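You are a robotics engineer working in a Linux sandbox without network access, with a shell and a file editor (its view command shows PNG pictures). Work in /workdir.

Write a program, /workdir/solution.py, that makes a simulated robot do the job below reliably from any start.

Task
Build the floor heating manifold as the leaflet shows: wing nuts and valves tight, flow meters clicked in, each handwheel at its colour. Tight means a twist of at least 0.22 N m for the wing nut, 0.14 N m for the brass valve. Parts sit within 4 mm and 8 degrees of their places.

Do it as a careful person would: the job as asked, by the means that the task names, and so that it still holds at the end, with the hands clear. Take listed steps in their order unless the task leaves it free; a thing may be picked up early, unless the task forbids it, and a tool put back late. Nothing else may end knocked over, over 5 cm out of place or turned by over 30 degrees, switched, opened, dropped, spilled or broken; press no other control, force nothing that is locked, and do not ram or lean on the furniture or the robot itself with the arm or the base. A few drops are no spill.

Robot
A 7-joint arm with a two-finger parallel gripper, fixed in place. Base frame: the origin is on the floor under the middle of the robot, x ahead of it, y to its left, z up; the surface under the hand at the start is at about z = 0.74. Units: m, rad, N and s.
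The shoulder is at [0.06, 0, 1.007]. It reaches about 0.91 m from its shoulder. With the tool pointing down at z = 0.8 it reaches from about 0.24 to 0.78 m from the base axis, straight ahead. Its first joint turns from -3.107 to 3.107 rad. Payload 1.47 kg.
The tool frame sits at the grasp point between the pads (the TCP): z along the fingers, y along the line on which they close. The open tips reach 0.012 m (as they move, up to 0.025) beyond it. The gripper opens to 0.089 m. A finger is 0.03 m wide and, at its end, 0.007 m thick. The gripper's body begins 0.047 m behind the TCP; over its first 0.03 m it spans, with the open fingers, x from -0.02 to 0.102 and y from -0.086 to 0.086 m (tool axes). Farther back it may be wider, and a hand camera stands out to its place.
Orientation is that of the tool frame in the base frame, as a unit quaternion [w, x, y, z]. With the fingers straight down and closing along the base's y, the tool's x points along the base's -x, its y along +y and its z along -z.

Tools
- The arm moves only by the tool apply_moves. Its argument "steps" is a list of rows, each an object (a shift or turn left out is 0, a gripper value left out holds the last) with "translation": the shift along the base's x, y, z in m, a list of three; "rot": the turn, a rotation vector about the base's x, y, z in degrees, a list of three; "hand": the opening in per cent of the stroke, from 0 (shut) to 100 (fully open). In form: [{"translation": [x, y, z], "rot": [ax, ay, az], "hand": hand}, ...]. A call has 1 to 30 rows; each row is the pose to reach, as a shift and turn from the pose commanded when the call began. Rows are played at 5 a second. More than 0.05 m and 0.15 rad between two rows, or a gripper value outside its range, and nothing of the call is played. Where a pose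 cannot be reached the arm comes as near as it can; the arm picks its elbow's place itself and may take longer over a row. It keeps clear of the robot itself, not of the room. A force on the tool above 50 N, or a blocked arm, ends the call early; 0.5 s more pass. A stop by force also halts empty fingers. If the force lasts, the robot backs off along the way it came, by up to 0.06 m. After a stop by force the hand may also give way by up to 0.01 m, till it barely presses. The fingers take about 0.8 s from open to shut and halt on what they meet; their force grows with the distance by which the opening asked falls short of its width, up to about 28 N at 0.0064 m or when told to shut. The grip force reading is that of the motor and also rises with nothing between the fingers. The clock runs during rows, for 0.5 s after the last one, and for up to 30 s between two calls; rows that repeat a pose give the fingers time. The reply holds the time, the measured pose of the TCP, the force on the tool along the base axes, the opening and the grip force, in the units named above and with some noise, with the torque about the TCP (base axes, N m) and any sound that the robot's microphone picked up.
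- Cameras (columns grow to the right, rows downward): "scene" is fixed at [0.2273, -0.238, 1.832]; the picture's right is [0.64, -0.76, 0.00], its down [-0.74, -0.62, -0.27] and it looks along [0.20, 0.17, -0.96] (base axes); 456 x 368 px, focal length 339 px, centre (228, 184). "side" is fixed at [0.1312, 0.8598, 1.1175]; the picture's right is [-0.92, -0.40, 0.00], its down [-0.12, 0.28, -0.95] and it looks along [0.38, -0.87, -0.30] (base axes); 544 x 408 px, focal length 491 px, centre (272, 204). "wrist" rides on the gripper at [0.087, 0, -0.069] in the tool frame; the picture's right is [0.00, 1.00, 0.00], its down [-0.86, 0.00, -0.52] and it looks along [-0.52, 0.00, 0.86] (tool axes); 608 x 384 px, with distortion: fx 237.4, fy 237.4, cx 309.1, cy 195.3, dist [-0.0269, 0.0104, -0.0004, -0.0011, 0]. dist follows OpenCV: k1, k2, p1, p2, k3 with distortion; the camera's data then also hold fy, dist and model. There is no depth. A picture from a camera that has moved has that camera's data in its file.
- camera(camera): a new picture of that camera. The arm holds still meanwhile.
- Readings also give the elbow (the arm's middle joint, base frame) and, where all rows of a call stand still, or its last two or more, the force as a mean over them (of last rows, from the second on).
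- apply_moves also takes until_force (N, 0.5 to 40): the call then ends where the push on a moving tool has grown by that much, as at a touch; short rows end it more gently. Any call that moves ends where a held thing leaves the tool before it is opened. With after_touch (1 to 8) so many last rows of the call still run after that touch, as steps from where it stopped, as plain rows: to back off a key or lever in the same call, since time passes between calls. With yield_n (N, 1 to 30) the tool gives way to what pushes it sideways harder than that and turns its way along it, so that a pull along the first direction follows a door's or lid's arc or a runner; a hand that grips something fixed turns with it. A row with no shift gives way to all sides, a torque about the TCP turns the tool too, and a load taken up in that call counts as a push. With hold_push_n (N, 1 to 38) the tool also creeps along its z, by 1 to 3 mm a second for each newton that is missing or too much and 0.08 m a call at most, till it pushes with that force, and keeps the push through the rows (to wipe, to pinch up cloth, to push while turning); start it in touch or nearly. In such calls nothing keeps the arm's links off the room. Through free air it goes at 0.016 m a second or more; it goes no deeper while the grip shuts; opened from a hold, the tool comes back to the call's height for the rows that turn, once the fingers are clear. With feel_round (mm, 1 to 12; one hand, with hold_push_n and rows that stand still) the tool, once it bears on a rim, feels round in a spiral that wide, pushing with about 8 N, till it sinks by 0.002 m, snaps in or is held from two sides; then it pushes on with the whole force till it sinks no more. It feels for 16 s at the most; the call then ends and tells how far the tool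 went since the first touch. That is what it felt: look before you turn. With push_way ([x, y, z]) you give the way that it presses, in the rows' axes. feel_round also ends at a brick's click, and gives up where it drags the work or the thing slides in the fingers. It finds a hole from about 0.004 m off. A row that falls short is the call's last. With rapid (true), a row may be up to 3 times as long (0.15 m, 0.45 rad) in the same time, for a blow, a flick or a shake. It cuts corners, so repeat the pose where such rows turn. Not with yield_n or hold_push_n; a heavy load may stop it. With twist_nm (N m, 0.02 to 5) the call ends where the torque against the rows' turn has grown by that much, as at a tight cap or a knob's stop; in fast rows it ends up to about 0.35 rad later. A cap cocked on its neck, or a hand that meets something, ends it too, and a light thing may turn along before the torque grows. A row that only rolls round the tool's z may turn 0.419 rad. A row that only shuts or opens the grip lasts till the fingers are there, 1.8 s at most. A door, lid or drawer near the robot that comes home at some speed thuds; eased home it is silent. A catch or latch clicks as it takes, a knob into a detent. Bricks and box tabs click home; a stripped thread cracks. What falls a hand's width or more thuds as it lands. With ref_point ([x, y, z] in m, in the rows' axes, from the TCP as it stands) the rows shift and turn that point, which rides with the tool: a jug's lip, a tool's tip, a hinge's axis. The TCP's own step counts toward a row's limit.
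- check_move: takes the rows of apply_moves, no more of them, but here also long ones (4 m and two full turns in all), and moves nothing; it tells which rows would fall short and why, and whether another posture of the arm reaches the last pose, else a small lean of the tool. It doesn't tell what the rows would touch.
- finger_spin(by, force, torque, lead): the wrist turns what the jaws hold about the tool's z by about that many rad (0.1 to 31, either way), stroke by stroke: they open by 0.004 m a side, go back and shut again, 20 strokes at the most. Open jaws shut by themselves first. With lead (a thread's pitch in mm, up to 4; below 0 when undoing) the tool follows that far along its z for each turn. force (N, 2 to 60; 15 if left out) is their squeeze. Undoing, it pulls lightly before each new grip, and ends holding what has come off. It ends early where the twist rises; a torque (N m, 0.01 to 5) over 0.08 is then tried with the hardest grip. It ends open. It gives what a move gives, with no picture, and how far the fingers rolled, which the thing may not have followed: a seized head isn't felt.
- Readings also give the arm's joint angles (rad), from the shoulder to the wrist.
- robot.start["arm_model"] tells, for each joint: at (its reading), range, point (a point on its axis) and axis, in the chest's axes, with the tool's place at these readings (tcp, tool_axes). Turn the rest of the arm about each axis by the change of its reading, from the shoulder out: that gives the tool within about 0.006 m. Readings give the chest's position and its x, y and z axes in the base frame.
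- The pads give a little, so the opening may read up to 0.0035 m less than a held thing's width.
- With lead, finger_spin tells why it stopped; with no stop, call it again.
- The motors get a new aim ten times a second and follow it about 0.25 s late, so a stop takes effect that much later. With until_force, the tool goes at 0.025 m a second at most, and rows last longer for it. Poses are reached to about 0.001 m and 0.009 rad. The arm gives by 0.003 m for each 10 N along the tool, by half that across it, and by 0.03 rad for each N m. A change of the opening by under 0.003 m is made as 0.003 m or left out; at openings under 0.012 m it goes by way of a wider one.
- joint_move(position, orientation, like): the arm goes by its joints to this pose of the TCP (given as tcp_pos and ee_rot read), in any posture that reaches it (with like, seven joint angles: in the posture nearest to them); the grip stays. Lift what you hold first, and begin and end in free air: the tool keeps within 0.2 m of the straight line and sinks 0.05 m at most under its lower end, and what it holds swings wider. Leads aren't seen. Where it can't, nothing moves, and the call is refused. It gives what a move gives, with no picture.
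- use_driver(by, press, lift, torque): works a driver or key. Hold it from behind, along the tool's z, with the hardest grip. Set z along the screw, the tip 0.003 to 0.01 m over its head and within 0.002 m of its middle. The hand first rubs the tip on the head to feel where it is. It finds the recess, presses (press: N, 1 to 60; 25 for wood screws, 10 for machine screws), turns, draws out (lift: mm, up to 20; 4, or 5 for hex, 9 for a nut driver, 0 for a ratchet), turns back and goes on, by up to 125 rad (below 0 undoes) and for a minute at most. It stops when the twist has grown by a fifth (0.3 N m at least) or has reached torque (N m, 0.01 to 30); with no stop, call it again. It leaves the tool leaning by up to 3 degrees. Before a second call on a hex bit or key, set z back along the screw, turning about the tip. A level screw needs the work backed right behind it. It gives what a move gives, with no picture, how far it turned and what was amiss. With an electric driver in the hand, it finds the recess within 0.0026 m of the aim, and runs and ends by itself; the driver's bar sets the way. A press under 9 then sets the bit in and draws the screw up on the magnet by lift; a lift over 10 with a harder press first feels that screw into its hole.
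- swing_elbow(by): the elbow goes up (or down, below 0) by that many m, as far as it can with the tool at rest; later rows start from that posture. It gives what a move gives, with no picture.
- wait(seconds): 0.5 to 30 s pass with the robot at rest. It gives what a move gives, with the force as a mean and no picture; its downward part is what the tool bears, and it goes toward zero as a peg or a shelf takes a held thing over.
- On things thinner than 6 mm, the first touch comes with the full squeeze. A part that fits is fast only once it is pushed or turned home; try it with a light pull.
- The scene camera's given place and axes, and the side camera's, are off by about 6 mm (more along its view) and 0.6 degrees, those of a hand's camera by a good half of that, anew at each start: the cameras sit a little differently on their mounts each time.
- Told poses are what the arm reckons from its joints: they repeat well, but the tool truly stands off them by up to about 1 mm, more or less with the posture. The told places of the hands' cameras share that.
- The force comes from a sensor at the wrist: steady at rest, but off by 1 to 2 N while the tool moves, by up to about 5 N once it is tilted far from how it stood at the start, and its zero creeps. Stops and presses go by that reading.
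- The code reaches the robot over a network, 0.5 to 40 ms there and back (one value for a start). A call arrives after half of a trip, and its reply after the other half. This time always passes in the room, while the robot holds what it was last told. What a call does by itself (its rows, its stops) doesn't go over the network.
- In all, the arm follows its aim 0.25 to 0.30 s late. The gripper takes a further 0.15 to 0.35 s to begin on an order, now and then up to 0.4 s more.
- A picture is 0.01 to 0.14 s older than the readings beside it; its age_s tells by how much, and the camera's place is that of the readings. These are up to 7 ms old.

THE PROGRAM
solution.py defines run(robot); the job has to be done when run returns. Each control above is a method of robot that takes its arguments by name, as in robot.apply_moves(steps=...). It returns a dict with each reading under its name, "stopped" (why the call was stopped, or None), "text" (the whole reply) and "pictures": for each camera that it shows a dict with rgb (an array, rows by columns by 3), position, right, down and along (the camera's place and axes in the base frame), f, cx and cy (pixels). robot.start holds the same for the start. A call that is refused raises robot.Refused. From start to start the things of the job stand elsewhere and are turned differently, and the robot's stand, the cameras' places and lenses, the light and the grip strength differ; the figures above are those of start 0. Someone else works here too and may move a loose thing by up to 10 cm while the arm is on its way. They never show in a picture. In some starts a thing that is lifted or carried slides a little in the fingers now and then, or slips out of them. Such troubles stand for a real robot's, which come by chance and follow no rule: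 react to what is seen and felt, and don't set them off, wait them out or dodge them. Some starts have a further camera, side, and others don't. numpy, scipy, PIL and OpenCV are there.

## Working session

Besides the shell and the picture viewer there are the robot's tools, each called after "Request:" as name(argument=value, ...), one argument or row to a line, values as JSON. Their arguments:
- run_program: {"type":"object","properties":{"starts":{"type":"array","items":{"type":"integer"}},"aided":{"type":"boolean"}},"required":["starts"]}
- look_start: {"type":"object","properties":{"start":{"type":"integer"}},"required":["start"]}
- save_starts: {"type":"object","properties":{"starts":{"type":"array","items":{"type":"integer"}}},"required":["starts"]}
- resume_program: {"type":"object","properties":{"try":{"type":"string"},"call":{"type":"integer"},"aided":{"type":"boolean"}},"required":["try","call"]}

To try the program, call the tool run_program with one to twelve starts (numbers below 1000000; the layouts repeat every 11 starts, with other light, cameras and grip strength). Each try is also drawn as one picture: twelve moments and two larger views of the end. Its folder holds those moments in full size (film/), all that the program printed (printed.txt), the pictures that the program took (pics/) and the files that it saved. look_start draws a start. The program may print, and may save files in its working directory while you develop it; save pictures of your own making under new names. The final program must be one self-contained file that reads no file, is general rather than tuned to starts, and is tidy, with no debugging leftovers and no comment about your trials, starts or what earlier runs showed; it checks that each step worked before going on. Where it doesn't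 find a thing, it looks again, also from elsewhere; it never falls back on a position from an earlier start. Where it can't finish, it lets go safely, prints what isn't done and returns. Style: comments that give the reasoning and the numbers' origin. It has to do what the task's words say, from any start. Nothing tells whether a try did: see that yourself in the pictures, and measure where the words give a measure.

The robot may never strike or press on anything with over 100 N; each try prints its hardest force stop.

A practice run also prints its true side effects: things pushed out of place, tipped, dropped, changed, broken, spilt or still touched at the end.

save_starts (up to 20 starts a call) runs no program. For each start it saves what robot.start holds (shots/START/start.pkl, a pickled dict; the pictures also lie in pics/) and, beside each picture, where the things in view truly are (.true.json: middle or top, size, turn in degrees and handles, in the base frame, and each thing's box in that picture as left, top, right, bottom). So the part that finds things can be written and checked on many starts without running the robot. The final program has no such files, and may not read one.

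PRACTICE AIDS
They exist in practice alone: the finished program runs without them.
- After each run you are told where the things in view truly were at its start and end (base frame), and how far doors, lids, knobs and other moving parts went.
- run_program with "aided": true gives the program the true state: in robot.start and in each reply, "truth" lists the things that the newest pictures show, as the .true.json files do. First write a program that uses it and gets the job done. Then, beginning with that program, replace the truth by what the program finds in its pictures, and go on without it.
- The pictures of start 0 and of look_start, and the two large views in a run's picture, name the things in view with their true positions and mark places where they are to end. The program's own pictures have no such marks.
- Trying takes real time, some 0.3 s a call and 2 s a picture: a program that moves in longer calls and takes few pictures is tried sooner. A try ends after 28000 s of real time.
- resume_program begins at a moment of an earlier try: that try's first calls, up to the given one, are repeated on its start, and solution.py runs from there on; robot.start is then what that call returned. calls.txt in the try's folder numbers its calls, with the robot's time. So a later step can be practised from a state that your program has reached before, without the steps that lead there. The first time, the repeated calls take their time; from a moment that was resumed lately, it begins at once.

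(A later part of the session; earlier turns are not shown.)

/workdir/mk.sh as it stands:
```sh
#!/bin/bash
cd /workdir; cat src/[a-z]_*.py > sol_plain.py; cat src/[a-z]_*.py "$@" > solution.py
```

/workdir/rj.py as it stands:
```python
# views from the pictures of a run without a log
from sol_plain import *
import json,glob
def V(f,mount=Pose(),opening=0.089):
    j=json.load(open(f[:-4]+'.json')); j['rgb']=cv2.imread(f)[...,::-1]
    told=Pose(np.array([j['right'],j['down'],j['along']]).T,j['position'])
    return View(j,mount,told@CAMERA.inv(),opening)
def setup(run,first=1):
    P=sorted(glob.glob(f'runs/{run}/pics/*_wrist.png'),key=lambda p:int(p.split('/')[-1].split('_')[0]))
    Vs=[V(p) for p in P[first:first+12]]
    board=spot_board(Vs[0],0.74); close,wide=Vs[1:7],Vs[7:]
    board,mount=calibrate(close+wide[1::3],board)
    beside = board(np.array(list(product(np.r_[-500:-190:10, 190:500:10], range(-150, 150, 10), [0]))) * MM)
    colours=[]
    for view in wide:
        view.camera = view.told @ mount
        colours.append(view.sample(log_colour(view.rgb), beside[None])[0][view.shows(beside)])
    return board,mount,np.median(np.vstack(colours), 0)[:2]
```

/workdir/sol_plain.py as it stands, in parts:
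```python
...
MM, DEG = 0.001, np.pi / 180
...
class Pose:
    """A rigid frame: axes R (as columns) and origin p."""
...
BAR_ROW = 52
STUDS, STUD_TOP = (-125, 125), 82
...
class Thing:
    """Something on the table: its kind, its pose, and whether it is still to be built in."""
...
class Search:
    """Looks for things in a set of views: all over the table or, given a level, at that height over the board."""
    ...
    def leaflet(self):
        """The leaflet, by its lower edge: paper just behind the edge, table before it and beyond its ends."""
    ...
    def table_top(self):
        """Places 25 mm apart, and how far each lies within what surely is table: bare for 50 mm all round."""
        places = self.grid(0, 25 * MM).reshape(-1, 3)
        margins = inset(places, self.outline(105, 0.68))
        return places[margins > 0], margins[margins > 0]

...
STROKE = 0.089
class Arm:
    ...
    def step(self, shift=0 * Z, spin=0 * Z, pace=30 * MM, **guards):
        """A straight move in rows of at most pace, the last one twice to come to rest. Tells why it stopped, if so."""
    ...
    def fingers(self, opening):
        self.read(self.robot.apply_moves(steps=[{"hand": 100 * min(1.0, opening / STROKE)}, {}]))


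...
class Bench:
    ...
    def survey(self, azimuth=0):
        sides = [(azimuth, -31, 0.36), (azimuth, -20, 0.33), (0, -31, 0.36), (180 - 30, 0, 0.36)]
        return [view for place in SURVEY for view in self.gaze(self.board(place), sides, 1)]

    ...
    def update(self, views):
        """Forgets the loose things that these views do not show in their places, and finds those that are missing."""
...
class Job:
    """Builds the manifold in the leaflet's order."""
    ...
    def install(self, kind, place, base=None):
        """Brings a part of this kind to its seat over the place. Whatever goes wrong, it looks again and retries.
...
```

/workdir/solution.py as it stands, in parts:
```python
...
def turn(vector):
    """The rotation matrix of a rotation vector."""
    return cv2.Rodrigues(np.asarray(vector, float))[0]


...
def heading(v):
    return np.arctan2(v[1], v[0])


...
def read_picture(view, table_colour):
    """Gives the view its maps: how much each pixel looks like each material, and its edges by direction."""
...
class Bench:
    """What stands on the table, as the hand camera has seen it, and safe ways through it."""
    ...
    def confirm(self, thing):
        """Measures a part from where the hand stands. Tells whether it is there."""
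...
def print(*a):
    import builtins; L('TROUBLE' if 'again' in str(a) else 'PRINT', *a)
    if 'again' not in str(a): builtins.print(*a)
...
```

```bash
cd /workdir && python - <<'EOF'
from rj import *
board,mount,colour=setup('038_start207')
open('z_res2.py','w').write(f'''
# ---- practice only: go on after the bars, stop after the straps
def _build(s):
    b = s.bench
    b.board = Pose(np.array({board.R.tolist()}), {board.p.tolist()}); b.mount = Pose(np.array({mount.R.tolist()}), {mount.p.tolist()})
    b.table = b.board.p[2]; b.table_colour = np.array({colour.tolist()})
    b.things = [Thing("board", b.board, False)] + [Thing("leaflet", b.board @ Pose(p=(x, 0.19, 0)), False) for x in (-0.2, 0.2)]
    bars = [Thing(k, b.board @ Pose(p=(0, y * MM, 0.051)), False) for k, y in (("red bar", BAR_ROW), ("blue bar", -BAR_ROW))]
    b.things += bars
    s.arm.step(Z * 0.05); s.arm.fingers(STROKE)
    wide = b.survey()
    b.things[1:3] = Search(wide, b.board, b.things[:1]).leaflet()
    b.update(wide); b.places, b.margins = Search(wide, b.board, b.things).table_top()
    for x in STUDS: s.install("strap", b.board @ Pose(p=X * x * MM))
Job.build = _build
''')
EOF
./mk.sh z_debug.py z_res2.py
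```

```text
(no output)
```

Request:
resume_program(
  try="038_start207",
  call=77,
)

```text
start 207: the program ran to its end; ended at 321 s after 76 calls; force stops 0; side effects: none; picture: runs/045_start207/film.png
truly, at the start (base frame, m): blue return bar middle [0.097, 0.666, 0.762], turned 41.0 degrees; red supply bar middle [0.058, 0.809, 0.762], turned -119.0 degrees; clamp strap middle [0.124, 0.441, 0.747], turned 52.0 degrees; clamp strap middle [0.268, 0.3, 0.747], turned 37.0 degrees; yellow handwheel middle [0.48, 0.179, 0.751], turned -67.0 degrees; green handwheel middle [0.403, 0.322, 0.751], turned -157.0 degrees; orange handwheel middle [0.575, 0.162, 0.751], turned 102.0 degrees; purple handwheel middle [0.385, 0.258, 0.751], turned -54.0 degrees; wing nut middle [0.348, 0.204, 0.748], turned -11.0 degrees; wing nut middle [0.403, 0.175, 0.748], turned -151.0 degrees; brass valve middle [0.467, 0.31, 0.751], turned -31.0 degrees; flow meter middle [0.496, 0.551, 0.752], turned 175.0 degrees; brass valve middle [0.532, 0.316, 0.768], turned -45.0 degrees; flow meter middle [0.632, 0.421, 0.752], turned -150.0 degrees; brass valve middle [0.513, 0.264, 0.751], turned 45.0 degrees; flow meter middle [0.613, 0.32, 0.777], turned -45.0 degrees
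truly, at the end (base frame, m): blue return bar middle [0.262, 0.47, 0.794], turned -45.0 degrees; red supply bar middle [0.335, 0.544, 0.794], turned -45.0 degrees; clamp strap middle [0.397, 0.417, 0.807], turned 135.0 degrees; clamp strap middle [0.22, 0.594, 0.807], turned -45.0 degrees; yellow handwheel middle [0.48, 0.179, 0.751], turned -67.0 degrees; green handwheel middle [0.403, 0.322, 0.751], turned -157.0 degrees; orange handwheel middle [0.575, 0.162, 0.751], turned 102.0 degrees; purple handwheel middle [0.385, 0.258, 0.751], turned -54.0 degrees; wing nut middle [0.348, 0.204, 0.748], turned -11.0 degrees; wing nut middle [0.403, 0.175, 0.748], turned -151.0 degrees; brass valve middle [0.467, 0.31, 0.751], turned -31.0 degrees; flow meter middle [0.496, 0.551, 0.752], turned 175.0 degrees; brass valve middle [0.532, 0.316, 0.768], turned -45.0 degrees; flow meter middle [0.632, 0.421, 0.752], turned -150.0 degrees; brass valve middle [0.513, 0.264, 0.751], turned 45.0 degrees; flow meter middle [0.613, 0.32, 0.777], turned -45.0 degrees
Not built in: 1 x yellow wheel, 1 x green wheel, 1 x orange wheel, 1 x purple wheel, 4 x meter, 4 x valve, 2 x nut.
end t=320 calls 76 cpu 74
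```

```bash
cd /workdir && grep -vE "^  #" runs/045_start207/log.txt | cut -c1-150; ./mk.sh; rm -f log.txt; md5sum solution.py; awk 'length>120' solution.py; grep -nE "open\(|pickle|truth|start [0-9]|debug" solution.py; diff -r src src_bak_039 && echo same; sed -n 1,30p solution.py
```

```text
update missing {}; rack [319.6 54.4 8.0] tilt 0 1.06; strap [117.9 -173.5 7.0] tilt 0 1.22; strap [-78.4 -195.0 7.0] tilt 180 0.92; yellow wheel [352.
best strap [117.9 -173.5 7.0] tilt 0 cost 0.2 w 22.0 open 36.0 build (0.1s)
confirm strap [117.4 -173.3 7.0] tilt 0 True score 0.98 seen 1.00 (0.6s)
best strap [117.4 -173.3 7.0] tilt 0 cost 0.2 w 22.0 open 36.0 build (0.0s)
grasp_is_off False 0.53 (0.2s)
confirm strap [-124.7 0.6 66.0] tilt 0 True score 0.75 seen 0.61 (0.5s)
install DONE strap [-124.7 0.6 66.0] tilt 0 t=207 (1.6s)
best strap [-78.4 -195.0 7.0] tilt 180 cost 29.8 w 22.0 open 36.0 lay (16.5s)
confirm strap [-78.3 -194.7 7.0] tilt 180 True score 0.95 seen 1.00 (0.5s)
best strap [-78.3 -194.7 7.0] tilt 180 cost 29.8 w 22.0 open 36.0 lay (16.5s)
grasp_is_off False 0.65 (0.2s)
load_has_slid False 0.58 0.65 0.53 (0.0s)
resting_place [575.0 -135.0 72.2] tilt 69 (0.2s)
load_has_slid False 0.58 0.65 0.53 (0.0s)
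update missing {}; rack [320.1 53.4 8.0] tilt 0 1.06; yellow wheel [353.8 -109.1 11.0] tilt 0 1.00; green wheel [197.4 -62.6 11.0] tilt 0 0.99; orange
best strap [558.2 -120.2 7.0] tilt 0 cost 0.2 w 22.0 open 36.0 build (0.0s)
confirm strap [558.9 -120.6 7.0] tilt 0 True score 0.93 seen 1.00 (0.4s)
best strap [558.9 -120.6 7.0] tilt 0 cost 0.2 w 22.0 open 36.0 build (0.0s)
grasp_is_off False 0.87 (0.2s)
confirm strap [125.8 0.6 66.0] tilt 0 True score 0.74 seen 0.62 (0.5s)
install DONE strap [125.8 0.6 66.0] tilt 0 t=318 (41.8s)
PRINT Not built in: 1 x yellow wheel, 1 x green wheel, 1 x orange wheel, 1 x purple wheel, 4 x meter, 4 x valve, 2 x nut.
PRINT end t=320 calls 76 cpu 74
4d6f663f22494a1bc8a6d956e612f51d  solution.py
1449:        # A part that tips over or falls rolls for up to 0.18 m, and the margins start 0.05 m within the edge.
same
"""Builds the floor heating manifold: two bars, two straps with wing nuts, four flow meters, four valves, four wheels.

The hand camera is calibrated on the board's labels, and each part is found by matching its shape to the pictures.
A part that lies or is hemmed in is first stood on a free spot; then it is taken from above and built in by touch.
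Each step is checked by the grip's width, a picture, a force or a sound. If it failed, the bench is looked at anew.
"""
from collections import namedtuple
from functools import cached_property, lru_cache
from itertools import chain, islice, permutations, product

import cv2
import numpy as np
from numpy.linalg import norm
from scipy.ndimage import map_coordinates
from scipy.optimize import least_squares
from scipy.spatial import ConvexHull, cKDTree
from scipy.spatial.distance import cdist
from scipy.spatial.transform import Rotation

MM, DEG = 0.001, np.pi / 180
X, Y, Z = np.eye(3)


class Trouble(Exception):
    """A step did not work; the caller looks again and retries."""


class Hopeless(Exception):
    """The job cannot go on."""
```

```bash
cd /workdir && cat > t26.py <<'EOF'
from rj import *
run='038_start207'; board,mount,colour=setup(run)
out=[]
for n in '084 129 148 166 184 202 220 237 255 272 289 306 323 376 393 410 427 448 465'.split():
    v=read_picture(V(f'runs/{run}/pics/{n}_wrist.png',mount,0.036),colour)
    tool=v.tool; p=tool.p+tool.R[:,2]*((board.p[2]+0.009-tool.p[2])/tool.R[2,2])
    t=Thing('strap',Pose(turn(Z*heading(tool.R[:,1])),p))
    b=Bench.__new__(Bench); b.things=[t]; b.look=lambda: v
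    out.append((n,bool(b.confirm(t)),'up' if t.upright else 'back'))
print(out)
EOF
OMP_NUM_THREADS=1 python t26.py; md5sum solution.py
```

```text
[('084', True, 'up'), ('129', True, 'back'), ('148', True, 'back'), ('166', True, 'back'), ('184', True, 'back'), ('202', True, 'back'), ('220', True, 'back'), ('237', True, 'back'), ('255', True, 'back'), ('272', True, 'back'), ('289', True, 'back'), ('306', True, 'back'), ('323', True, 'back'), ('376', True, 'back'), ('393', True, 'back'), ('410', True, 'back'), ('427', True, 'back'), ('448', True, 'back'), ('465', True, 'back')]
4d6f663f22494a1bc8a6d956e612f51d  solution.py
```

Request:
run_program(
  starts=[208,209,210,211,212,213,214,215,216,217,218,219],
)

```text
start 208: the program ran to its end; ended at 1589 s after 964 calls; force stops 0; side effects: none; picture: runs/046_start208/film.png
truly, at the start (base frame, m): blue return bar middle [0.17, 0.548, 0.762], turned -143.0 degrees; red supply bar middle [0.061, 0.702, 0.762], turned 22.0 degrees; clamp strap middle [0.169, 0.343, 0.747], turned -153.0 degrees; clamp strap middle [0.303, 0.174, 0.747], turned 15.0 degrees; yellow handwheel middle [0.498, 0.046, 0.751], turned -119.0 degrees; green handwheel middle [0.434, 0.221, 0.751], turned -141.0 degrees; orange handwheel middle [0.591, -0.045, 0.751], turned -119.0 degrees; purple handwheel middle [0.516, 0.158, 0.751], turned -35.0 degrees; wing nut middle [0.474, 0.109, 0.748], turned -38.0 degrees; wing nut middle [0.406, 0.081, 0.748], turned -27.0 degrees; brass valve middle [0.525, 0.245, 0.768], turned -43.0 degrees; flow meter middle [0.561, 0.403, 0.752], turned -88.0 degrees; brass valve middle [0.564, 0.208, 0.768], turned -43.0 degrees; flow meter middle [0.655, 0.265, 0.752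], turned 7.0 degrees; brass valve middle [0.603, 0.171, 0.768], turned -43.0 degrees; flow meter middle [0.762, 0.253, 0.752], turned 109.0 degrees
truly, at the end (base frame, m): blue return bar middle [0.297, 0.365, 0.794], turned -45.0 degrees; red supply bar middle [0.37, 0.439, 0.794], turned -45.0 degrees; clamp strap middle [0.254, 0.488, 0.807], turned 135.0 degrees; clamp strap middle [0.431, 0.312, 0.807], turned -45.0 degrees; yellow handwheel middle [0.253, 0.416, 0.847], turned -58.0 degrees; green handwheel middle [0.288, 0.381, 0.847], turned -40.0 degrees; orange handwheel middle [0.324, 0.346, 0.847], turned -74.0 degrees; purple handwheel middle [0.359, 0.311, 0.847], turned 9.0 degrees; wing nut middle [0.431, 0.311, 0.825], turned 146.0 degrees; wing nut middle [0.255, 0.488, 0.825], turned 78.0 degrees; brass valve middle [0.288, 0.381, 0.829], turned 116.0 degrees; flow meter middle [0.326, 0.49, 0.839], turned -46.0 degrees; brass valve middle [0.324, 0.346, 0.829], turned 122.0 degrees; flow meter middle [0.362, 0.455, 0.839], turned -98.0 degrees; brass valve middle [0.253, 0.416, 0.829], turned 115.0 degrees; flow meter middle [0.432, 0.384, 0.839], turned -84.0 degrees
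The manifold is complete.

start 209: the program ran to its end; ended at 1528 s after 937 calls; force stops 0; side effects: none; picture: runs/046_start209/film.png
truly, at the start (base frame, m): blue return bar middle [0.506, 0.29, 0.762], turned 3.0 degrees; red supply bar middle [0.475, 0.394, 0.762], turned -7.0 degrees; clamp strap middle [0.284, 0.1, 0.747], turned -15.0 degrees; clamp strap middle [0.265, -0.299, 0.747], turned -165.0 degrees; yellow handwheel middle [0.432, -0.374, 0.751], turned -159.0 degrees; green handwheel middle [0.344, -0.171, 0.751], turned -70.0 degrees; orange handwheel middle [0.364, -0.453, 0.751], turned -133.0 degrees; purple handwheel middle [0.418, -0.239, 0.751], turned 17.0 degrees; wing nut middle [0.331, -0.078, 0.748], turned -165.0 degrees; wing nut middle [0.347, -0.299, 0.748], turned -7.0 degrees; brass valve middle [0.462, -0.194, 0.751], turned 147.0 degrees; flow meter middle [0.641, -0.147, 0.752], turned -41.0 degrees; brass valve middle [0.5, -0.257, 0.768], turned -90.0 degrees; flow meter middle [0.56, -0.257, 0.777], turned -90.0 degrees; brass valve middle [0.5, -0.311, 0.768], turned -90.0 degrees; flow meter middle [0.74, -0.225, 0.752], turned -7.0 degrees
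truly, at the end (base frame, m): blue return bar middle [0.418, 0.049, 0.794], turned -90.0 degrees; red supply bar middle [0.522, 0.05, 0.794], turned -90.0 degrees; clamp strap middle [0.475, -0.085, 0.807], turned -90.0 degrees; clamp strap middle [0.476, 0.166, 0.807], turned -90.0 degrees; yellow handwheel middle [0.424, 0.116, 0.847], turned -97.0 degrees; green handwheel middle [0.424, 0.066, 0.847], turned -32.0 degrees; orange handwheel middle [0.424, 0.016, 0.847], turned -80.0 degrees; purple handwheel middle [0.424, -0.034, 0.847], turned 36.0 degrees; wing nut middle [0.475, -0.085, 0.825], turned 70.0 degrees; wing nut middle [0.475, 0.165, 0.825], turned 114.0 degrees; brass valve middle [0.423, -0.034, 0.829], turned 110.0 degrees; flow meter middle [0.527, 0.017, 0.839], turned 99.0 degrees; brass valve middle [0.423, 0.066, 0.829], turned 66.0 degrees; flow meter middle [0.527, 0.117, 0.839], turned -41.0 degrees; brass valve middle [0.423, 0.116, 0.829], turned 70.0 degrees; flow meter middle [0.528, -0.033, 0.839], turned 107.0 degrees
The manifold is complete.

start 210: the program ran to its end; ended at 1663 s after 997 calls; force stops 3, the hardest at 50 N; side effects: none; picture: runs/046_start210/film.png
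truly, at the start (base frame, m): blue return bar middle [0.17, 0.593, 0.762], turned 51.0 degrees; red supply bar middle [0.031, 0.766, 0.762], turned -143.0 degrees; clamp strap middle [0.125, 0.365, 0.747], turned 82.0 degrees; clamp strap middle [0.287, 0.224, 0.747], turned 27.0 degrees; yellow handwheel middle [0.447, 0.09, 0.751], turned 125.0 degrees; green handwheel middle [0.374, 0.234, 0.751], turned -154.0 degrees; orange handwheel middle [0.556, 0.116, 0.751], turned 76.0 degrees; purple handwheel middle [0.409, 0.147, 0.751], turned -20.0 degrees; wing nut middle [0.357, 0.098, 0.748], turned -109.0 degrees; wing nut middle [0.398, 0.056, 0.748], turned 141.0 degrees; brass valve middle [0.42, 0.275, 0.751], turned 103.0 degrees; flow meter middle [0.499, 0.472, 0.752], turned 4.0 degrees; brass valve middle [0.532, 0.245, 0.768], turned -45.0 degrees; flow meter middle [0.663, 0.317, 0.752], turned -12.0 degrees; brass valve middle [0.571, 0.207, 0.768], turned -45.0 degrees; flow meter middle [0.613, 0.25, 0.777], turned -45.0 degrees
truly, at the end (base frame, m): blue return bar middle [0.262, 0.4, 0.794], turned -45.0 degrees; red supply bar middle [0.337, 0.472, 0.794], turned -45.0 degrees; clamp strap middle [0.397, 0.346, 0.807], turned 135.0 degrees; clamp strap middle [0.22, 0.524, 0.807], turned -45.0 degrees; yellow handwheel middle [0.219, 0.451, 0.847], turned -172.0 degrees; green handwheel middle [0.254, 0.415, 0.847], turned 46.0 degrees; orange handwheel middle [0.29, 0.38, 0.847], turned 122.0 degrees; purple handwheel middle [0.325, 0.344, 0.847], turned 7.0 degrees; wing nut middle [0.396, 0.346, 0.825], turned -140.0 degrees; wing nut middle [0.219, 0.523, 0.825], turned -25.0 degrees; brass valve middle [0.325, 0.344, 0.829],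 turned 79.0 degrees; flow meter middle [0.329, 0.488, 0.839], turned -65.0 degrees; brass valve middle [0.254, 0.415, 0.829], turned 115.0 degrees; flow meter middle [0.364, 0.453, 0.839], turned -47.0 degrees; brass valve middle [0.219, 0.451, 0.829], turned 135.0 degrees; flow meter middle [0.293, 0.523, 0.839], turned -14.0 degrees
nut: it is not where it was; looking again
The manifold is complete.

start 211: the program ran to its end; ended at 1930 s after 1164 calls; force stops 0; side effects: none; picture: runs/046_start211/film.png
truly, at the start (base frame, m): blue return bar middle [0.212, 0.673, 0.762], turned 45.0 degrees; red supply bar middle [0.044, 0.735, 0.762], turned 36.0 degrees; clamp strap middle [0.173, 0.357, 0.747], turned 48.0 degrees; clamp strap middle [0.331, 0.252, 0.747], turned -154.0 degrees; yellow handwheel middle [0.573, 0.092, 0.751], turned -65.0 degrees; green handwheel middle [0.474, 0.232, 0.751], turned -43.0 degrees; orange handwheel middle [0.665, 0.063, 0.751], turned 60.0 degrees; purple handwheel middle [0.46, 0.112, 0.751], turned 22.0 degrees; wing nut middle [0.437, 0.177, 0.748], turned -156.0 degrees; wing nut middle [0.518, 0.057, 0.748], turned 55.0 degrees; brass valve middle [0.471, 0.266, 0.754], turned 93.0 degrees; flow meter middle [0.544, 0.491, 0.752], turned 106.0 degrees; brass valve middle [0.603, 0.245, 0.768], turned -45.0 degrees; flow meter middle [0.658, 0.343, 0.752], turned -46.0 degrees; brass valve middle [0.602, 0.173, 0.751], turned 28.0 degrees; flow meter middle [0.711, 0.272, 0.759], turned 44.0 degrees
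truly, at the end (base frame, m): blue return bar middle [0.333, 0.4, 0.794], turned -45.0 degrees; red supply bar middle [0.407, 0.473, 0.794], turned -45.0 degrees; clamp strap middle [0.291, 0.523, 0.807], turned -45.0 degrees; clamp strap middle [0.468, 0.347, 0.807], turned 135.0 degrees; yellow handwheel middle [0.289, 0.452, 0.847], turned -20.0 degrees; green handwheel middle [0.325, 0.416, 0.847], turned -49.0 degrees; orange handwheel middle [0.36, 0.381, 0.847], turned 98.0 degrees; purple handwheel middle [0.395, 0.345, 0.847], turned 62.0 degrees; wing nut middle [0.467, 0.346, 0.825], turned -67.0 degrees; wing nut middle [0.29, 0.523, 0.825], turned -25.0 degrees; brass valve middle [0.395, 0.345, 0.829], turned 131.0 degrees; flow meter middle [0.399, 0.488, 0.839], turned -47.0 degrees; brass valve middle [0.289, 0.451, 0.829], turned -121.0 degrees; flow meter middle [0.434, 0.453, 0.839], turned -84.0 degrees; brass valve middle [0.324, 0.416, 0.829], turned -14.0 degrees; flow meter middle [0.364, 0.524, 0.839], turned -69.0 degrees
blue bar: stopped in row 4: the held thing left the tool; the commanded pose is now the measured one; looking again
valve: stopped in row 6: the held thing left the tool; the commanded pose is now the measured one; looking again
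valve: it is not in the fingers as it should be; looking again
valve: it is not in the fingers as it should be; looking again
valve: it is not in the fingers as it should be; looking again
The manifold is complete.

start 212: the program ran to its end; ended at 1635 s after 959 calls; force stops 1, the hardest at 50 N; side effects: none; picture: runs/046_start212/film.png
truly, at the start (base frame, m): blue return bar middle [0.176, 0.527, 0.762], turned 35.0 degrees; red supply bar middle [0.157, 0.682, 0.762], turned 42.0 degrees; clamp strap middle [0.191, 0.331, 0.747], turned 58.0 degrees; clamp strap middle [0.308, 0.187, 0.747], turned 75.0 degrees; yellow handwheel middle [0.618, 0.046, 0.751], turned -69.0 degrees; green handwheel middle [0.48, 0.132, 0.751], turned -33.0 degrees; orange handwheel middle [0.715, -0.011, 0.751], turned 133.0 degrees; purple handwheel middle [0.529, 0.054, 0.751], turned 16.0 degrees; wing nut middle [0.422, 0.086, 0.748], turned 147.0 degrees; wing nut middle [0.484, -0.003, 0.748], turned -179.0 degrees; brass valve middle [0.545, 0.171, 0.751], turned -142.0 degrees; flow meter middle [0.583, 0.283, 0.752], turned 162.0 degrees; brass valve middle [0.603, 0.175, 0.768], turned -45.0 degrees; flow meter middle [0.742, 0.275, 0.752], turned 150.0 degrees; brass valve middle [0.641, 0.136, 0.768], turned -45.0 degrees; flow meter middle [0.684, 0.179, 0.777], turned -45.0 degrees
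truly, at the end (base frame, m): blue return bar middle [0.332, 0.33, 0.794], turned -45.0 degrees; red supply bar middle [0.406, 0.403, 0.794], turned -45.0 degrees; clamp strap middle [0.466, 0.276, 0.807], turned -45.0 degrees; clamp strap middle [0.29, 0.453, 0.807], turned 135.0 degrees; yellow handwheel middle [0.288, 0.381, 0.847], turned -13.0 degrees; green handwheel middle [0.323, 0.345, 0.847], turned 5.0 degrees; orange handwheel middle [0.359, 0.31, 0.847], turned 177.0 degrees; purple handwheel middle [0.394, 0.275, 0.847], turned 53.0 degrees; wing nut middle [0.29, 0.453, 0.825], turned 108.0 degrees; wing nut middle [0.467, 0.276, 0.825], turned -53.0 degrees; brass valve middle [0.394, 0.274, 0.829], turned -25.0 degrees; flow meter middle [0.469, 0.348, 0.839], turned -27.0 degrees; brass valve middle [0.359, 0.31, 0.829], turned 77.0 degrees; flow meter middle [0.398, 0.419, 0.839], turned -44.0 degrees; brass valve middle [0.324, 0.345, 0.829], turned 112.0 degrees; flow meter middle [0.363, 0.454, 0.839], turned 2.0 degrees
The manifold is complete.

start 213: the program ran to its end; ended at 1809 s after 1108 calls; force stops 1, the hardest at 50 N; side effects: none; picture: runs/046_start213/film.png
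truly, at the start (base frame, m): blue return bar middle [0.261, 0.505, 0.762], turned 38.0 degrees; red supply bar middle [0.185, 0.618, 0.762], turned -125.0 degrees; clamp strap middle [0.186, 0.295, 0.747], turned 53.0 degrees; clamp strap middle [0.321, 0.159, 0.747], turned -118.0 degrees; yellow handwheel middle [0.55, 0.024, 0.751], turned -50.0 degrees; green handwheel middle [0.493, 0.14, 0.751], turned 89.0 degrees; orange handwheel middle [0.58, -0.072, 0.751], turned 15.0 degrees; purple handwheel middle [0.532, 0.078, 0.751], turned -47.0 degrees; wing nut middle [0.485, 0.036, 0.748], turned 59.0 degrees; wing nut middle [0.529, -0.035, 0.748], turned 76.0 degrees; brass valve middle [0.573, 0.154, 0.751], turned 47.0 degrees; flow meter middle [0.619, 0.361, 0.752], turned 153.0 degrees; brass valve middle [0.636, 0.09, 0.751], turned -154.0 degrees; flow meter middle [0.681, 0.182, 0.777], turned -45.0 degrees; brass valve middle [0.664, 0.048, 0.751], turned 2.0 degrees; flow meter middle [0.719, 0.144, 0.777], turned -45.0 degrees
truly, at the end (base frame, m): blue return bar middle [0.368, 0.295, 0.794], turned -45.0 degrees; red supply bar middle [0.443, 0.366, 0.794], turned -45.0 degrees; clamp strap middle [0.503, 0.241, 0.807], turned -45.0 degrees; clamp strap middle [0.326, 0.417, 0.807], turned -45.0 degrees; yellow handwheel middle [0.325, 0.346, 0.847], turned 0.0 degrees; green handwheel middle [0.36, 0.31, 0.847], turned -84.0 degrees; orange handwheel middle [0.395, 0.275, 0.847], turned 55.0 degrees; purple handwheel middle [0.431, 0.239, 0.847], turned -26.0 degrees; wing nut middle [0.502, 0.24, 0.825], turned -134.0 degrees; wing nut middle [0.325, 0.417, 0.825], turned -65.0 degrees; brass valve middle [0.359, 0.31, 0.829], turned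 -58.0 degrees; flow meter middle [0.506, 0.311, 0.839], turned -129.0 degrees; brass valve middle [0.43, 0.239, 0.829], turned -83.0 degrees; flow meter middle [0.4, 0.417, 0.839], turned -17.0 degrees; brass valve middle [0.395, 0.275, 0.829], turned 12.0 degrees; flow meter middle [0.435, 0.382, 0.839], turned -18.0 degrees
meter: it is not in the fingers as it should be; looking again
valve: stopped in row 4: the held thing left the tool; the commanded pose is now the measured one; looking again
The manifold is complete.

start 214: the program ran to its end; ended at 2913 s after 1820 calls; force stops 0; side effects: none; picture: runs/046_start214/film.png
truly, at the start (base frame, m): blue return bar middle [0.285, 0.652, 0.762], turned 44.0 degrees; red supply bar middle [0.275, 0.801, 0.762], turned -126.0 degrees; clamp strap middle [0.221, 0.485, 0.747], turned -42.0 degrees; clamp strap middle [0.436, 0.224, 0.747], turned 39.0 degrees; yellow handwheel middle [0.586, 0.118, 0.751], turned -39.0 degrees; green handwheel middle [0.572, 0.191, 0.751], turned 149.0 degrees; orange handwheel middle [0.66, -0.01, 0.751], turned 15.0 degrees; purple handwheel middle [0.627, 0.16, 0.751], turned -150.0 degrees; wing nut middle [0.538, 0.138, 0.748], turned 34.0 degrees; wing nut middle [0.536, 0.049, 0.748], turned 88.0 degrees; brass valve middle [0.606, 0.237, 0.751], turned 44.0 degrees; flow meter middle [0.667, 0.364, 0.752], turned -175.0 degrees; brass valve middle [0.674, 0.245, 0.768], turned -45.0 degrees; flow meter middle [0.716, 0.288, 0.777], turned -45.0 degrees; brass valve middle [0.698, 0.137, 0.751], turned 51.0 degrees; flow meter middle [0.754, 0.25, 0.777], turned -45.0 degrees
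truly, at the end (base frame, m): blue return bar middle [0.401, 0.403, 0.796], turned -45.0 degrees; red supply bar middle [0.477, 0.473, 0.794], turned -45.0 degrees; clamp strap middle [0.537, 0.347, 0.809], turned -46.0 degrees; clamp strap middle [0.361, 0.524, 0.807], turned 135.0 degrees; yellow handwheel middle [0.357, 0.455, 0.848], turned -3.0 degrees; green handwheel middle [0.392, 0.419, 0.848], turned -178.0 degrees; orange handwheel middle [0.428, 0.383, 0.849], turned 57.0 degrees; purple handwheel middle [0.463, 0.348, 0.85], turned -88.0 degrees; wing nut middle [0.361, 0.523, 0.825], turned -9.0 degrees; wing nut middle [0.537, 0.347, 0.827], turned -93.0 degrees; brass valve middle [0.428, 0.383, 0.831], turned 56.0 degrees; flow meter middle [0.539, 0.418, 0.839], turned 13.0 degrees; brass valve middle [0.357, 0.454, 0.83], turned 128.0 degrees; flow meter middle [0.434, 0.524, 0.839], turned -17.0 degrees; brass valve middle [0.393, 0.419, 0.83], turned 55.0 degrees; flow meter middle [0.469, 0.488, 0.839], turned 104.0 degrees
nut: it is not where it was; looking again
nut: it is not in the fingers as it should be; looking again
purple wheel: it does not sit on its valve; looking again
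purple wheel: it does not sit on its valve; looking again
purple wheel: it does not sit on its valve; looking again
purple wheel: it does not sit on its valve; looking again
purple wheel: it does not sit on its valve; looking again
purple wheel: it does not sit on its valve; looking again
purple wheel: it does not sit on its valve; looking again
purple wheel: it does not sit on its valve; looking again
purple wheel: it does not sit on its valve; looking again
purple wheel: it does not sit on its valve; looking again
purple wheel: it does not sit on its valve; looking again
purple wheel: it does not sit on its valve; looking again
purple wheel: it does not sit on its valve; looking again
purple wheel: it does not sit on its valve; looking again
purple wheel: it does not sit on its valve; looking again
purple wheel: it does not sit on its valve; looking again
purple wheel: it does not sit on its valve; looking again
purple wheel: it does not sit on its valve; looking again
purple wheel: it does not sit on its valve; looking again
purple wheel: it does not sit on its valve; looking again
Giving up: a purple wheel could not be built in.
Not built in: 1 x purple wheel.

start 215: the program ran to its end; ended at 1660 s after 1011 calls; force stops 1, the hardest at 50 N; side effects: none; picture: runs/046_start215/film.png
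truly, at the start (base frame, m): blue return bar middle [0.229, 0.619, 0.762], turned 44.0 degrees; red supply bar middle [0.083, 0.652, 0.762], turned 44.0 degrees; clamp strap middle [0.163, 0.371, 0.747], turned -157.0 degrees; clamp strap middle [0.338, 0.21, 0.747], turned -143.0 degrees; yellow handwheel middle [0.516, -0.012, 0.751], turned 92.0 degrees; green handwheel middle [0.438, 0.141, 0.751], turned -75.0 degrees; orange handwheel middle [0.558, 0.068, 0.751], turned -142.0 degrees; purple handwheel middle [0.532, 0.156, 0.751], turned -59.0 degrees; wing nut middle [0.333, 0.108, 0.748], turned -170.0 degrees; wing nut middle [0.464, 0.065, 0.748], turned 91.0 degrees; brass valve middle [0.497, 0.194, 0.751], turned 135.0 degrees; flow meter middle [0.555, 0.417, 0.752], turned -113.0 degrees; brass valve middle [0.603, 0.175, 0.768], turned -45.0 degrees; flow meter middle [0.646, 0.217, 0.777], turned -45.0 degrees; brass valve middle [0.602, 0.106, 0.751], turned 171.0 degrees; flow meter middle [0.646, 0.301, 0.752], turned -124.0 degrees
truly, at the end (base frame, m): blue return bar middle [0.332, 0.33, 0.794], turned -45.0 degrees; red supply bar middle [0.406, 0.403, 0.794], turned -45.0 degrees; clamp strap middle [0.291, 0.453, 0.807], turned 135.0 degrees; clamp strap middle [0.467, 0.276, 0.807], turned 135.0 degrees; yellow handwheel middle [0.289, 0.382, 0.847], turned 154.0 degrees; green handwheel middle [0.324, 0.346, 0.847], turned 13.0 degrees; orange handwheel middle [0.36, 0.31, 0.847], turned -116.0 degrees; purple handwheel middle [0.395, 0.275, 0.847], turned -36.0 degrees; wing nut middle [0.467, 0.276, 0.825], turned -97.0 degrees; wing nut middle [0.29, 0.453, 0.825], turned -39.0 degrees; brass valve middle [0.324, 0.346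, 0.829], turned -176.0 degrees; flow meter middle [0.398, 0.419, 0.839], turned -26.0 degrees; brass valve middle [0.288, 0.381, 0.829], turned 115.0 degrees; flow meter middle [0.363, 0.454, 0.839], turned 6.0 degrees; brass valve middle [0.394, 0.275, 0.829], turned -44.0 degrees; flow meter middle [0.433, 0.383, 0.839], turned -17.0 degrees
red bar: it is not where it was; looking again
The manifold is complete.

start 216: the program ran to its end; ended at 1598 s after 1002 calls; force stops 0; side effects: none; picture: runs/046_start216/film.png
truly, at the start (base frame, m): blue return bar middle [0.135, 0.572, 0.762], turned 45.0 degrees; red supply bar middle [0.056, 0.636, 0.762], turned -133.0 degrees; clamp strap middle [0.114, 0.342, 0.747], turned -144.0 degrees; clamp strap middle [0.328, 0.218, 0.747], turned -129.0 degrees; yellow handwheel middle [0.511, 0.065, 0.751], turned -164.0 degrees; green handwheel middle [0.441, 0.219, 0.751], turned -6.0 degrees; orange handwheel middle [0.564, -0.038, 0.751], turned -5.0 degrees; purple handwheel middle [0.425, 0.145, 0.751], turned 88.0 degrees; wing nut middle [0.413, 0.061, 0.748], turned -145.0 degrees; wing nut middle [0.517, 0.001, 0.748], turned -130.0 degrees; brass valve middle [0.474, 0.265, 0.752], turned -45.0 degrees; flow meter middle [0.614, 0.36, 0.752], turned -122.0 degrees; brass valve middle [0.568, 0.21, 0.768], turned -45.0 degrees; flow meter middle [0.7, 0.356, 0.752], turned -127.0 degrees; brass valve middle [0.606, 0.172, 0.768], turned -45.0 degrees; flow meter middle [0.693, 0.272, 0.752], turned -63.0 degrees
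truly, at the end (base frame, m): blue return bar middle [0.298, 0.364, 0.794], turned -45.0 degrees; red supply bar middle [0.371, 0.438, 0.794], turned -45.0 degrees; clamp strap middle [0.255, 0.487, 0.807], turned 135.0 degrees; clamp strap middle [0.431, 0.31, 0.807], turned -45.0 degrees; yellow handwheel middle [0.254, 0.416, 0.847], turned -117.0 degrees; green handwheel middle [0.29, 0.38, 0.847], turned 103.0 degrees; orange handwheel middle [0.325, 0.345, 0.847], turned 57.0 degrees; purple handwheel middle [0.361, 0.309, 0.847], turned 101.0 degrees; wing nut middle [0.255, 0.488, 0.825], turned -22.0 degrees; wing nut middle [0.431, 0.311, 0.825], turned -90.0 degrees; brass valve middle [0.36, 0.309, 0.829], turned -134.0 degrees; flow meter middle [0.363, 0.454, 0.839], turned -39.0 degrees; brass valve middle [0.29, 0.38, 0.829], turned 164.0 degrees; flow meter middle [0.398, 0.418, 0.839], turned -44.0 degrees; brass valve middle [0.254, 0.415, 0.829], turned 100.0 degrees; flow meter middle [0.434, 0.383, 0.839], turned -26.0 degrees
meter: it is not in the fingers as it should be; looking again
valve: it is not in the fingers as it should be; looking again
The manifold is complete.

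start 217: the program ran to its end; ended at 1677 s after 1054 calls; force stops 0; side effects: none; picture: runs/046_start217/film.png
truly, at the start (base frame, m): blue return bar middle [0.167, 0.536, 0.762], turned 56.0 degrees; red supply bar middle [0.125, 0.723, 0.762], turned 54.0 degrees; clamp strap middle [0.182, 0.328, 0.747], turned -110.0 degrees; clamp strap middle [0.302, 0.2, 0.747], turned -121.0 degrees; yellow handwheel middle [0.607, 0.09, 0.751], turned 66.0 degrees; green handwheel middle [0.445, 0.169, 0.751], turned -51.0 degrees; orange handwheel middle [0.611, -0.011, 0.751], turned -11.0 degrees; purple handwheel middle [0.51, 0.083, 0.751], turned 18.0 degrees; wing nut middle [0.402, 0.134, 0.748], turned 109.0 degrees; wing nut middle [0.44, 0.041, 0.748], turned -90.0 degrees; brass valve middle [0.492, 0.223, 0.751], turned 144.0 degrees; flow meter middle [0.61, 0.312, 0.758], turned 35.0 degrees; brass valve middle [0.543, 0.165, 0.751], turned 23.0 degrees; flow meter middle [0.61, 0.252, 0.777], turned -45.0 degrees; brass valve middle [0.606, 0.172, 0.768], turned -45.0 degrees; flow meter middle [0.693, 0.286, 0.752], turned -96.0 degrees
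truly, at the end (base frame, m): blue return bar middle [0.297, 0.365, 0.794], turned -45.0 degrees; red supply bar middle [0.37, 0.439, 0.794], turned -45.0 degrees; clamp strap middle [0.43, 0.311, 0.807], turned 135.0 degrees; clamp strap middle [0.255, 0.489, 0.807], turned -45.0 degrees; yellow handwheel middle [0.253, 0.416, 0.847], turned 94.0 degrees; green handwheel middle [0.288, 0.381, 0.847], turned -30.0 degrees; orange handwheel middle [0.324, 0.345, 0.847], turned 53.0 degrees; purple handwheel middle [0.359, 0.31, 0.847], turned 55.0 degrees; wing nut middle [0.255, 0.488, 0.825], turned -47.0 degrees; wing nut middle [0.431, 0.311, 0.825], turned 75.0 degrees; brass valve middle [0.323, 0.345, 0.829], turned -65.0 degrees; flow meter middle [0.361, 0.454, 0.839], turned -43.0 degrees; brass valve middle [0.359, 0.31, 0.829], turned -65.0 degrees; flow meter middle [0.326, 0.49, 0.839], turned -17.0 degrees; brass valve middle [0.253, 0.416, 0.829], turned 116.0 degrees; flow meter middle [0.432, 0.384, 0.839], turned -76.0 degrees
valve: stopped in row 4: the held thing left the tool; the commanded pose is now the measured one; looking again
The manifold is complete.

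start 218: the program ran to its end; ended at 1535 s after 973 calls; force stops 1, the hardest at 50 N; side effects: none; picture: runs/046_start218/film.png
truly, at the start (base frame, m): blue return bar middle [0.097, 0.666, 0.762], turned 41.0 degrees; red supply bar middle [0.058, 0.809, 0.762], turned -119.0 degrees; clamp strap middle [0.124, 0.441, 0.747], turned 52.0 degrees; clamp strap middle [0.268, 0.3, 0.747], turned 37.0 degrees; yellow handwheel middle [0.48, 0.179, 0.751], turned -67.0 degrees; green handwheel middle [0.403, 0.322, 0.751], turned -157.0 degrees; orange handwheel middle [0.575, 0.162, 0.751], turned 102.0 degrees; purple handwheel middle [0.385, 0.258, 0.751], turned -54.0 degrees; wing nut middle [0.348, 0.204, 0.748], turned -11.0 degrees; wing nut middle [0.403, 0.175, 0.748], turned -151.0 degrees; brass valve middle [0.467, 0.31, 0.751], turned -31.0 degrees; flow meter middle [0.496, 0.551, 0.752], turned 175.0 degrees; brass valve middle [0.532, 0.316, 0.768], turned -45.0 degrees; flow meter middle [0.632, 0.421, 0.752], turned -150.0 degrees; brass valve middle [0.513, 0.264, 0.751], turned 45.0 degrees; flow meter middle [0.613, 0.32, 0.777], turned -45.0 degrees
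truly, at the end (base frame, m): blue return bar middle [0.261, 0.472, 0.794], turned -45.0 degrees; red supply bar middle [0.334, 0.546, 0.794], turned -45.0 degrees; clamp strap middle [0.219, 0.595, 0.807], turned -45.0 degrees; clamp strap middle [0.397, 0.418, 0.807], turned -45.0 degrees; yellow handwheel middle [0.218, 0.523, 0.847], turned -25.0 degrees; green handwheel middle [0.253, 0.488, 0.847], turned -43.0 degrees; orange handwheel middle [0.288, 0.453, 0.847], turned 151.0 degrees; purple handwheel middle [0.324, 0.416, 0.847], turned -36.0 degrees; wing nut middle [0.219, 0.594, 0.825], turned -23.0 degrees; wing nut middle [0.396, 0.417, 0.825], turned -43.0 degrees; brass valve middle [0.288, 0.452, 0.829], turned -36.0 degrees; flow meter middle [0.397, 0.491, 0.839], turned -45.0 degrees; brass valve middle [0.218, 0.523, 0.829], turned 113.0 degrees; flow meter middle [0.361, 0.526, 0.839], turned -35.0 degrees; brass valve middle [0.324, 0.417, 0.829], turned -87.0 degrees; flow meter middle [0.291, 0.597, 0.839], turned -16.0 degrees
strap: it is not in the fingers as it should be; looking again
The manifold is complete.

start 219: the program ran to its end; ended at 1328 s after 693 calls; force stops 0; side effects: none; picture: runs/046_start219/film.png
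truly, at the start (base frame, m): blue return bar middle [0.17, 0.548, 0.762], turned -143.0 degrees; red supply bar middle [0.061, 0.702, 0.762], turned 22.0 degrees; clamp strap middle [0.169, 0.343, 0.747], turned -153.0 degrees; clamp strap middle [0.303, 0.174, 0.747], turned 15.0 degrees; yellow handwheel middle [0.498, 0.046, 0.751], turned -119.0 degrees; green handwheel middle [0.434, 0.221, 0.751], turned -141.0 degrees; orange handwheel middle [0.591, -0.045, 0.751], turned -119.0 degrees; purple handwheel middle [0.516, 0.158, 0.751], turned -35.0 degrees; wing nut middle [0.474, 0.109, 0.748], turned -38.0 degrees; wing nut middle [0.406, 0.081, 0.748], turned -27.0 degrees; brass valve middle [0.525, 0.245, 0.768], turned -43.0 degrees; flow meter middle [0.561, 0.403, 0.752], turned -88.0 degrees; brass valve middle [0.564, 0.208, 0.768], turned -43.0 degrees; flow meter middle [0.655, 0.265, 0.752], turned 7.0 degrees; brass valve middle [0.603, 0.171, 0.768], turned -43.0 degrees; flow meter middle [0.762, 0.253, 0.752], turned 109.0 degrees
truly, at the end (base frame, m): blue return bar middle [0.299, 0.364, 0.794], turned -45.0 degrees; red supply bar middle [0.371, 0.439, 0.794], turned -45.0 degrees; clamp strap middle [0.255, 0.488, 0.807], turned 135.0 degrees; clamp strap middle [0.432, 0.311, 0.807], turned -45.0 degrees; yellow handwheel middle [0.498, 0.046, 0.751], turned -119.0 degrees; green handwheel middle [0.434, 0.221, 0.751], turned -141.0 degrees; orange handwheel middle [0.591, -0.045, 0.751], turned -119.0 degrees; purple handwheel middle [0.516, 0.158, 0.751], turned -35.0 degrees; wing nut middle [0.255, 0.488, 0.825], turned -60.0 degrees; wing nut middle [0.633, 0.193, 0.767], turned -113.0 degrees; brass valve middle [0.525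, 0.245, 0.768], turned -43.0 degrees; flow meter middle [0.561, 0.403, 0.752], turned -88.0 degrees; brass valve middle [0.564, 0.208, 0.768], turned -43.0 degrees; flow meter middle [0.655, 0.265, 0.752], turned 7.0 degrees; brass valve middle [0.603, 0.171, 0.768], turned -43.0 degrees; flow meter middle [0.762, 0.253, 0.752], turned 109.0 degrees
red bar: it is not where it was; looking again
nut: the held thing left the tool; the commanded pose is now the measured one; looking again
nut: it is not in the fingers as it should be; looking again
nut: none is in reach; looking again
nut: none is in reach; looking again
nut: none is in reach; looking again
nut: none is in reach; looking again
nut: none is in reach; looking again
nut: none is in reach; looking again
nut: none is in reach; looking again
nut: none is in reach; looking again
nut: none is in reach; looking again
nut: none is in reach; looking again
nut: none is in reach; looking again
nut: none is in reach; looking again
Giving up: a nut could not be built in.
Not built in: 1 x yellow wheel, 1 x green wheel, 1 x orange wheel, 1 x purple wheel, 4 x meter, 4 x valve, 1 x nut.
```

```bash
cd /workdir; ls; md5sum solution.py; wc -l solution.py src/*.py; ls runs | tail -30
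```

```text
__pycache__
base.py
cal.pkl
cal0.py
cal1.py
dbg.py
dr.py
ed.py
geo.py
lg.py
ls.py
mk.sh
mont.py
old_plain.py
pics
plan.py
rect.py
rj.py
rs.py
runs
rv.py
rv2.py
shots
sol_plain.py
solution.py
src
src_bak_024
src_bak_028
src_bak_032
src_bak_033
src_bak_036
src_bak_038
src_bak_039
start0
t0.py
t1.py
t10.py
t11.py
t12.out
t12.py
t13.py
t14.py
t15.py
t16.py
t17.py
t18.out
t18.py
t19.out
t19.py
t2.py
t20.py
t21.py
t22.py
t23.out
t23.py
t24.py
t24a.out
t24b.out
t25.py
t26.py
t3.py
t4.py
t5.py
t6.py
t7.py
t8.py
t9.py
t_collect.py
v
x1.py
x10.py
x11.py
x12.py
x13.py
x14.py
x15.py
x16.py
x17.py
x18.py
x19.py
x2.py
x20.py
x21.py
x22.py
x23.py
x24.py
x25.py
x26.py
x27.py
x28.py
x29.py
x3.py
x30.py
x31.py
x4.py
x5.py
x6.py
x7.py
x8.py
x9.py
z_debug.py
z_drop.py
z_end.py
z_flip.py
z_q1.py
z_q2.py
z_res.py
z_res2.py
z_stage.py
4d6f663f22494a1bc8a6d956e612f51d  solution.py
  1875 solution.py
   131 src/a_core.py
   154 src/b_view.py
   190 src/c_shapes.py
   176 src/d_match.py
   215 src/e_find.py
    95 src/f_arm.py
   303 src/g_bench.py
   271 src/h_plan.py
   340 src/i_job.py
  3750 total
038_start203
038_start204
038_start205
038_start206
038_start207
044_start206
044_start207
044_start312
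044_start313
044_start314
044_start328
044_start340
044_start341
044_start351
044_start364
044_start371
044_start390
045_start207
046_start208
046_start209
046_start210
046_start211
046_start212
046_start213
046_start214
046_start215
046_start216
046_start217
046_start218
046_start219
```

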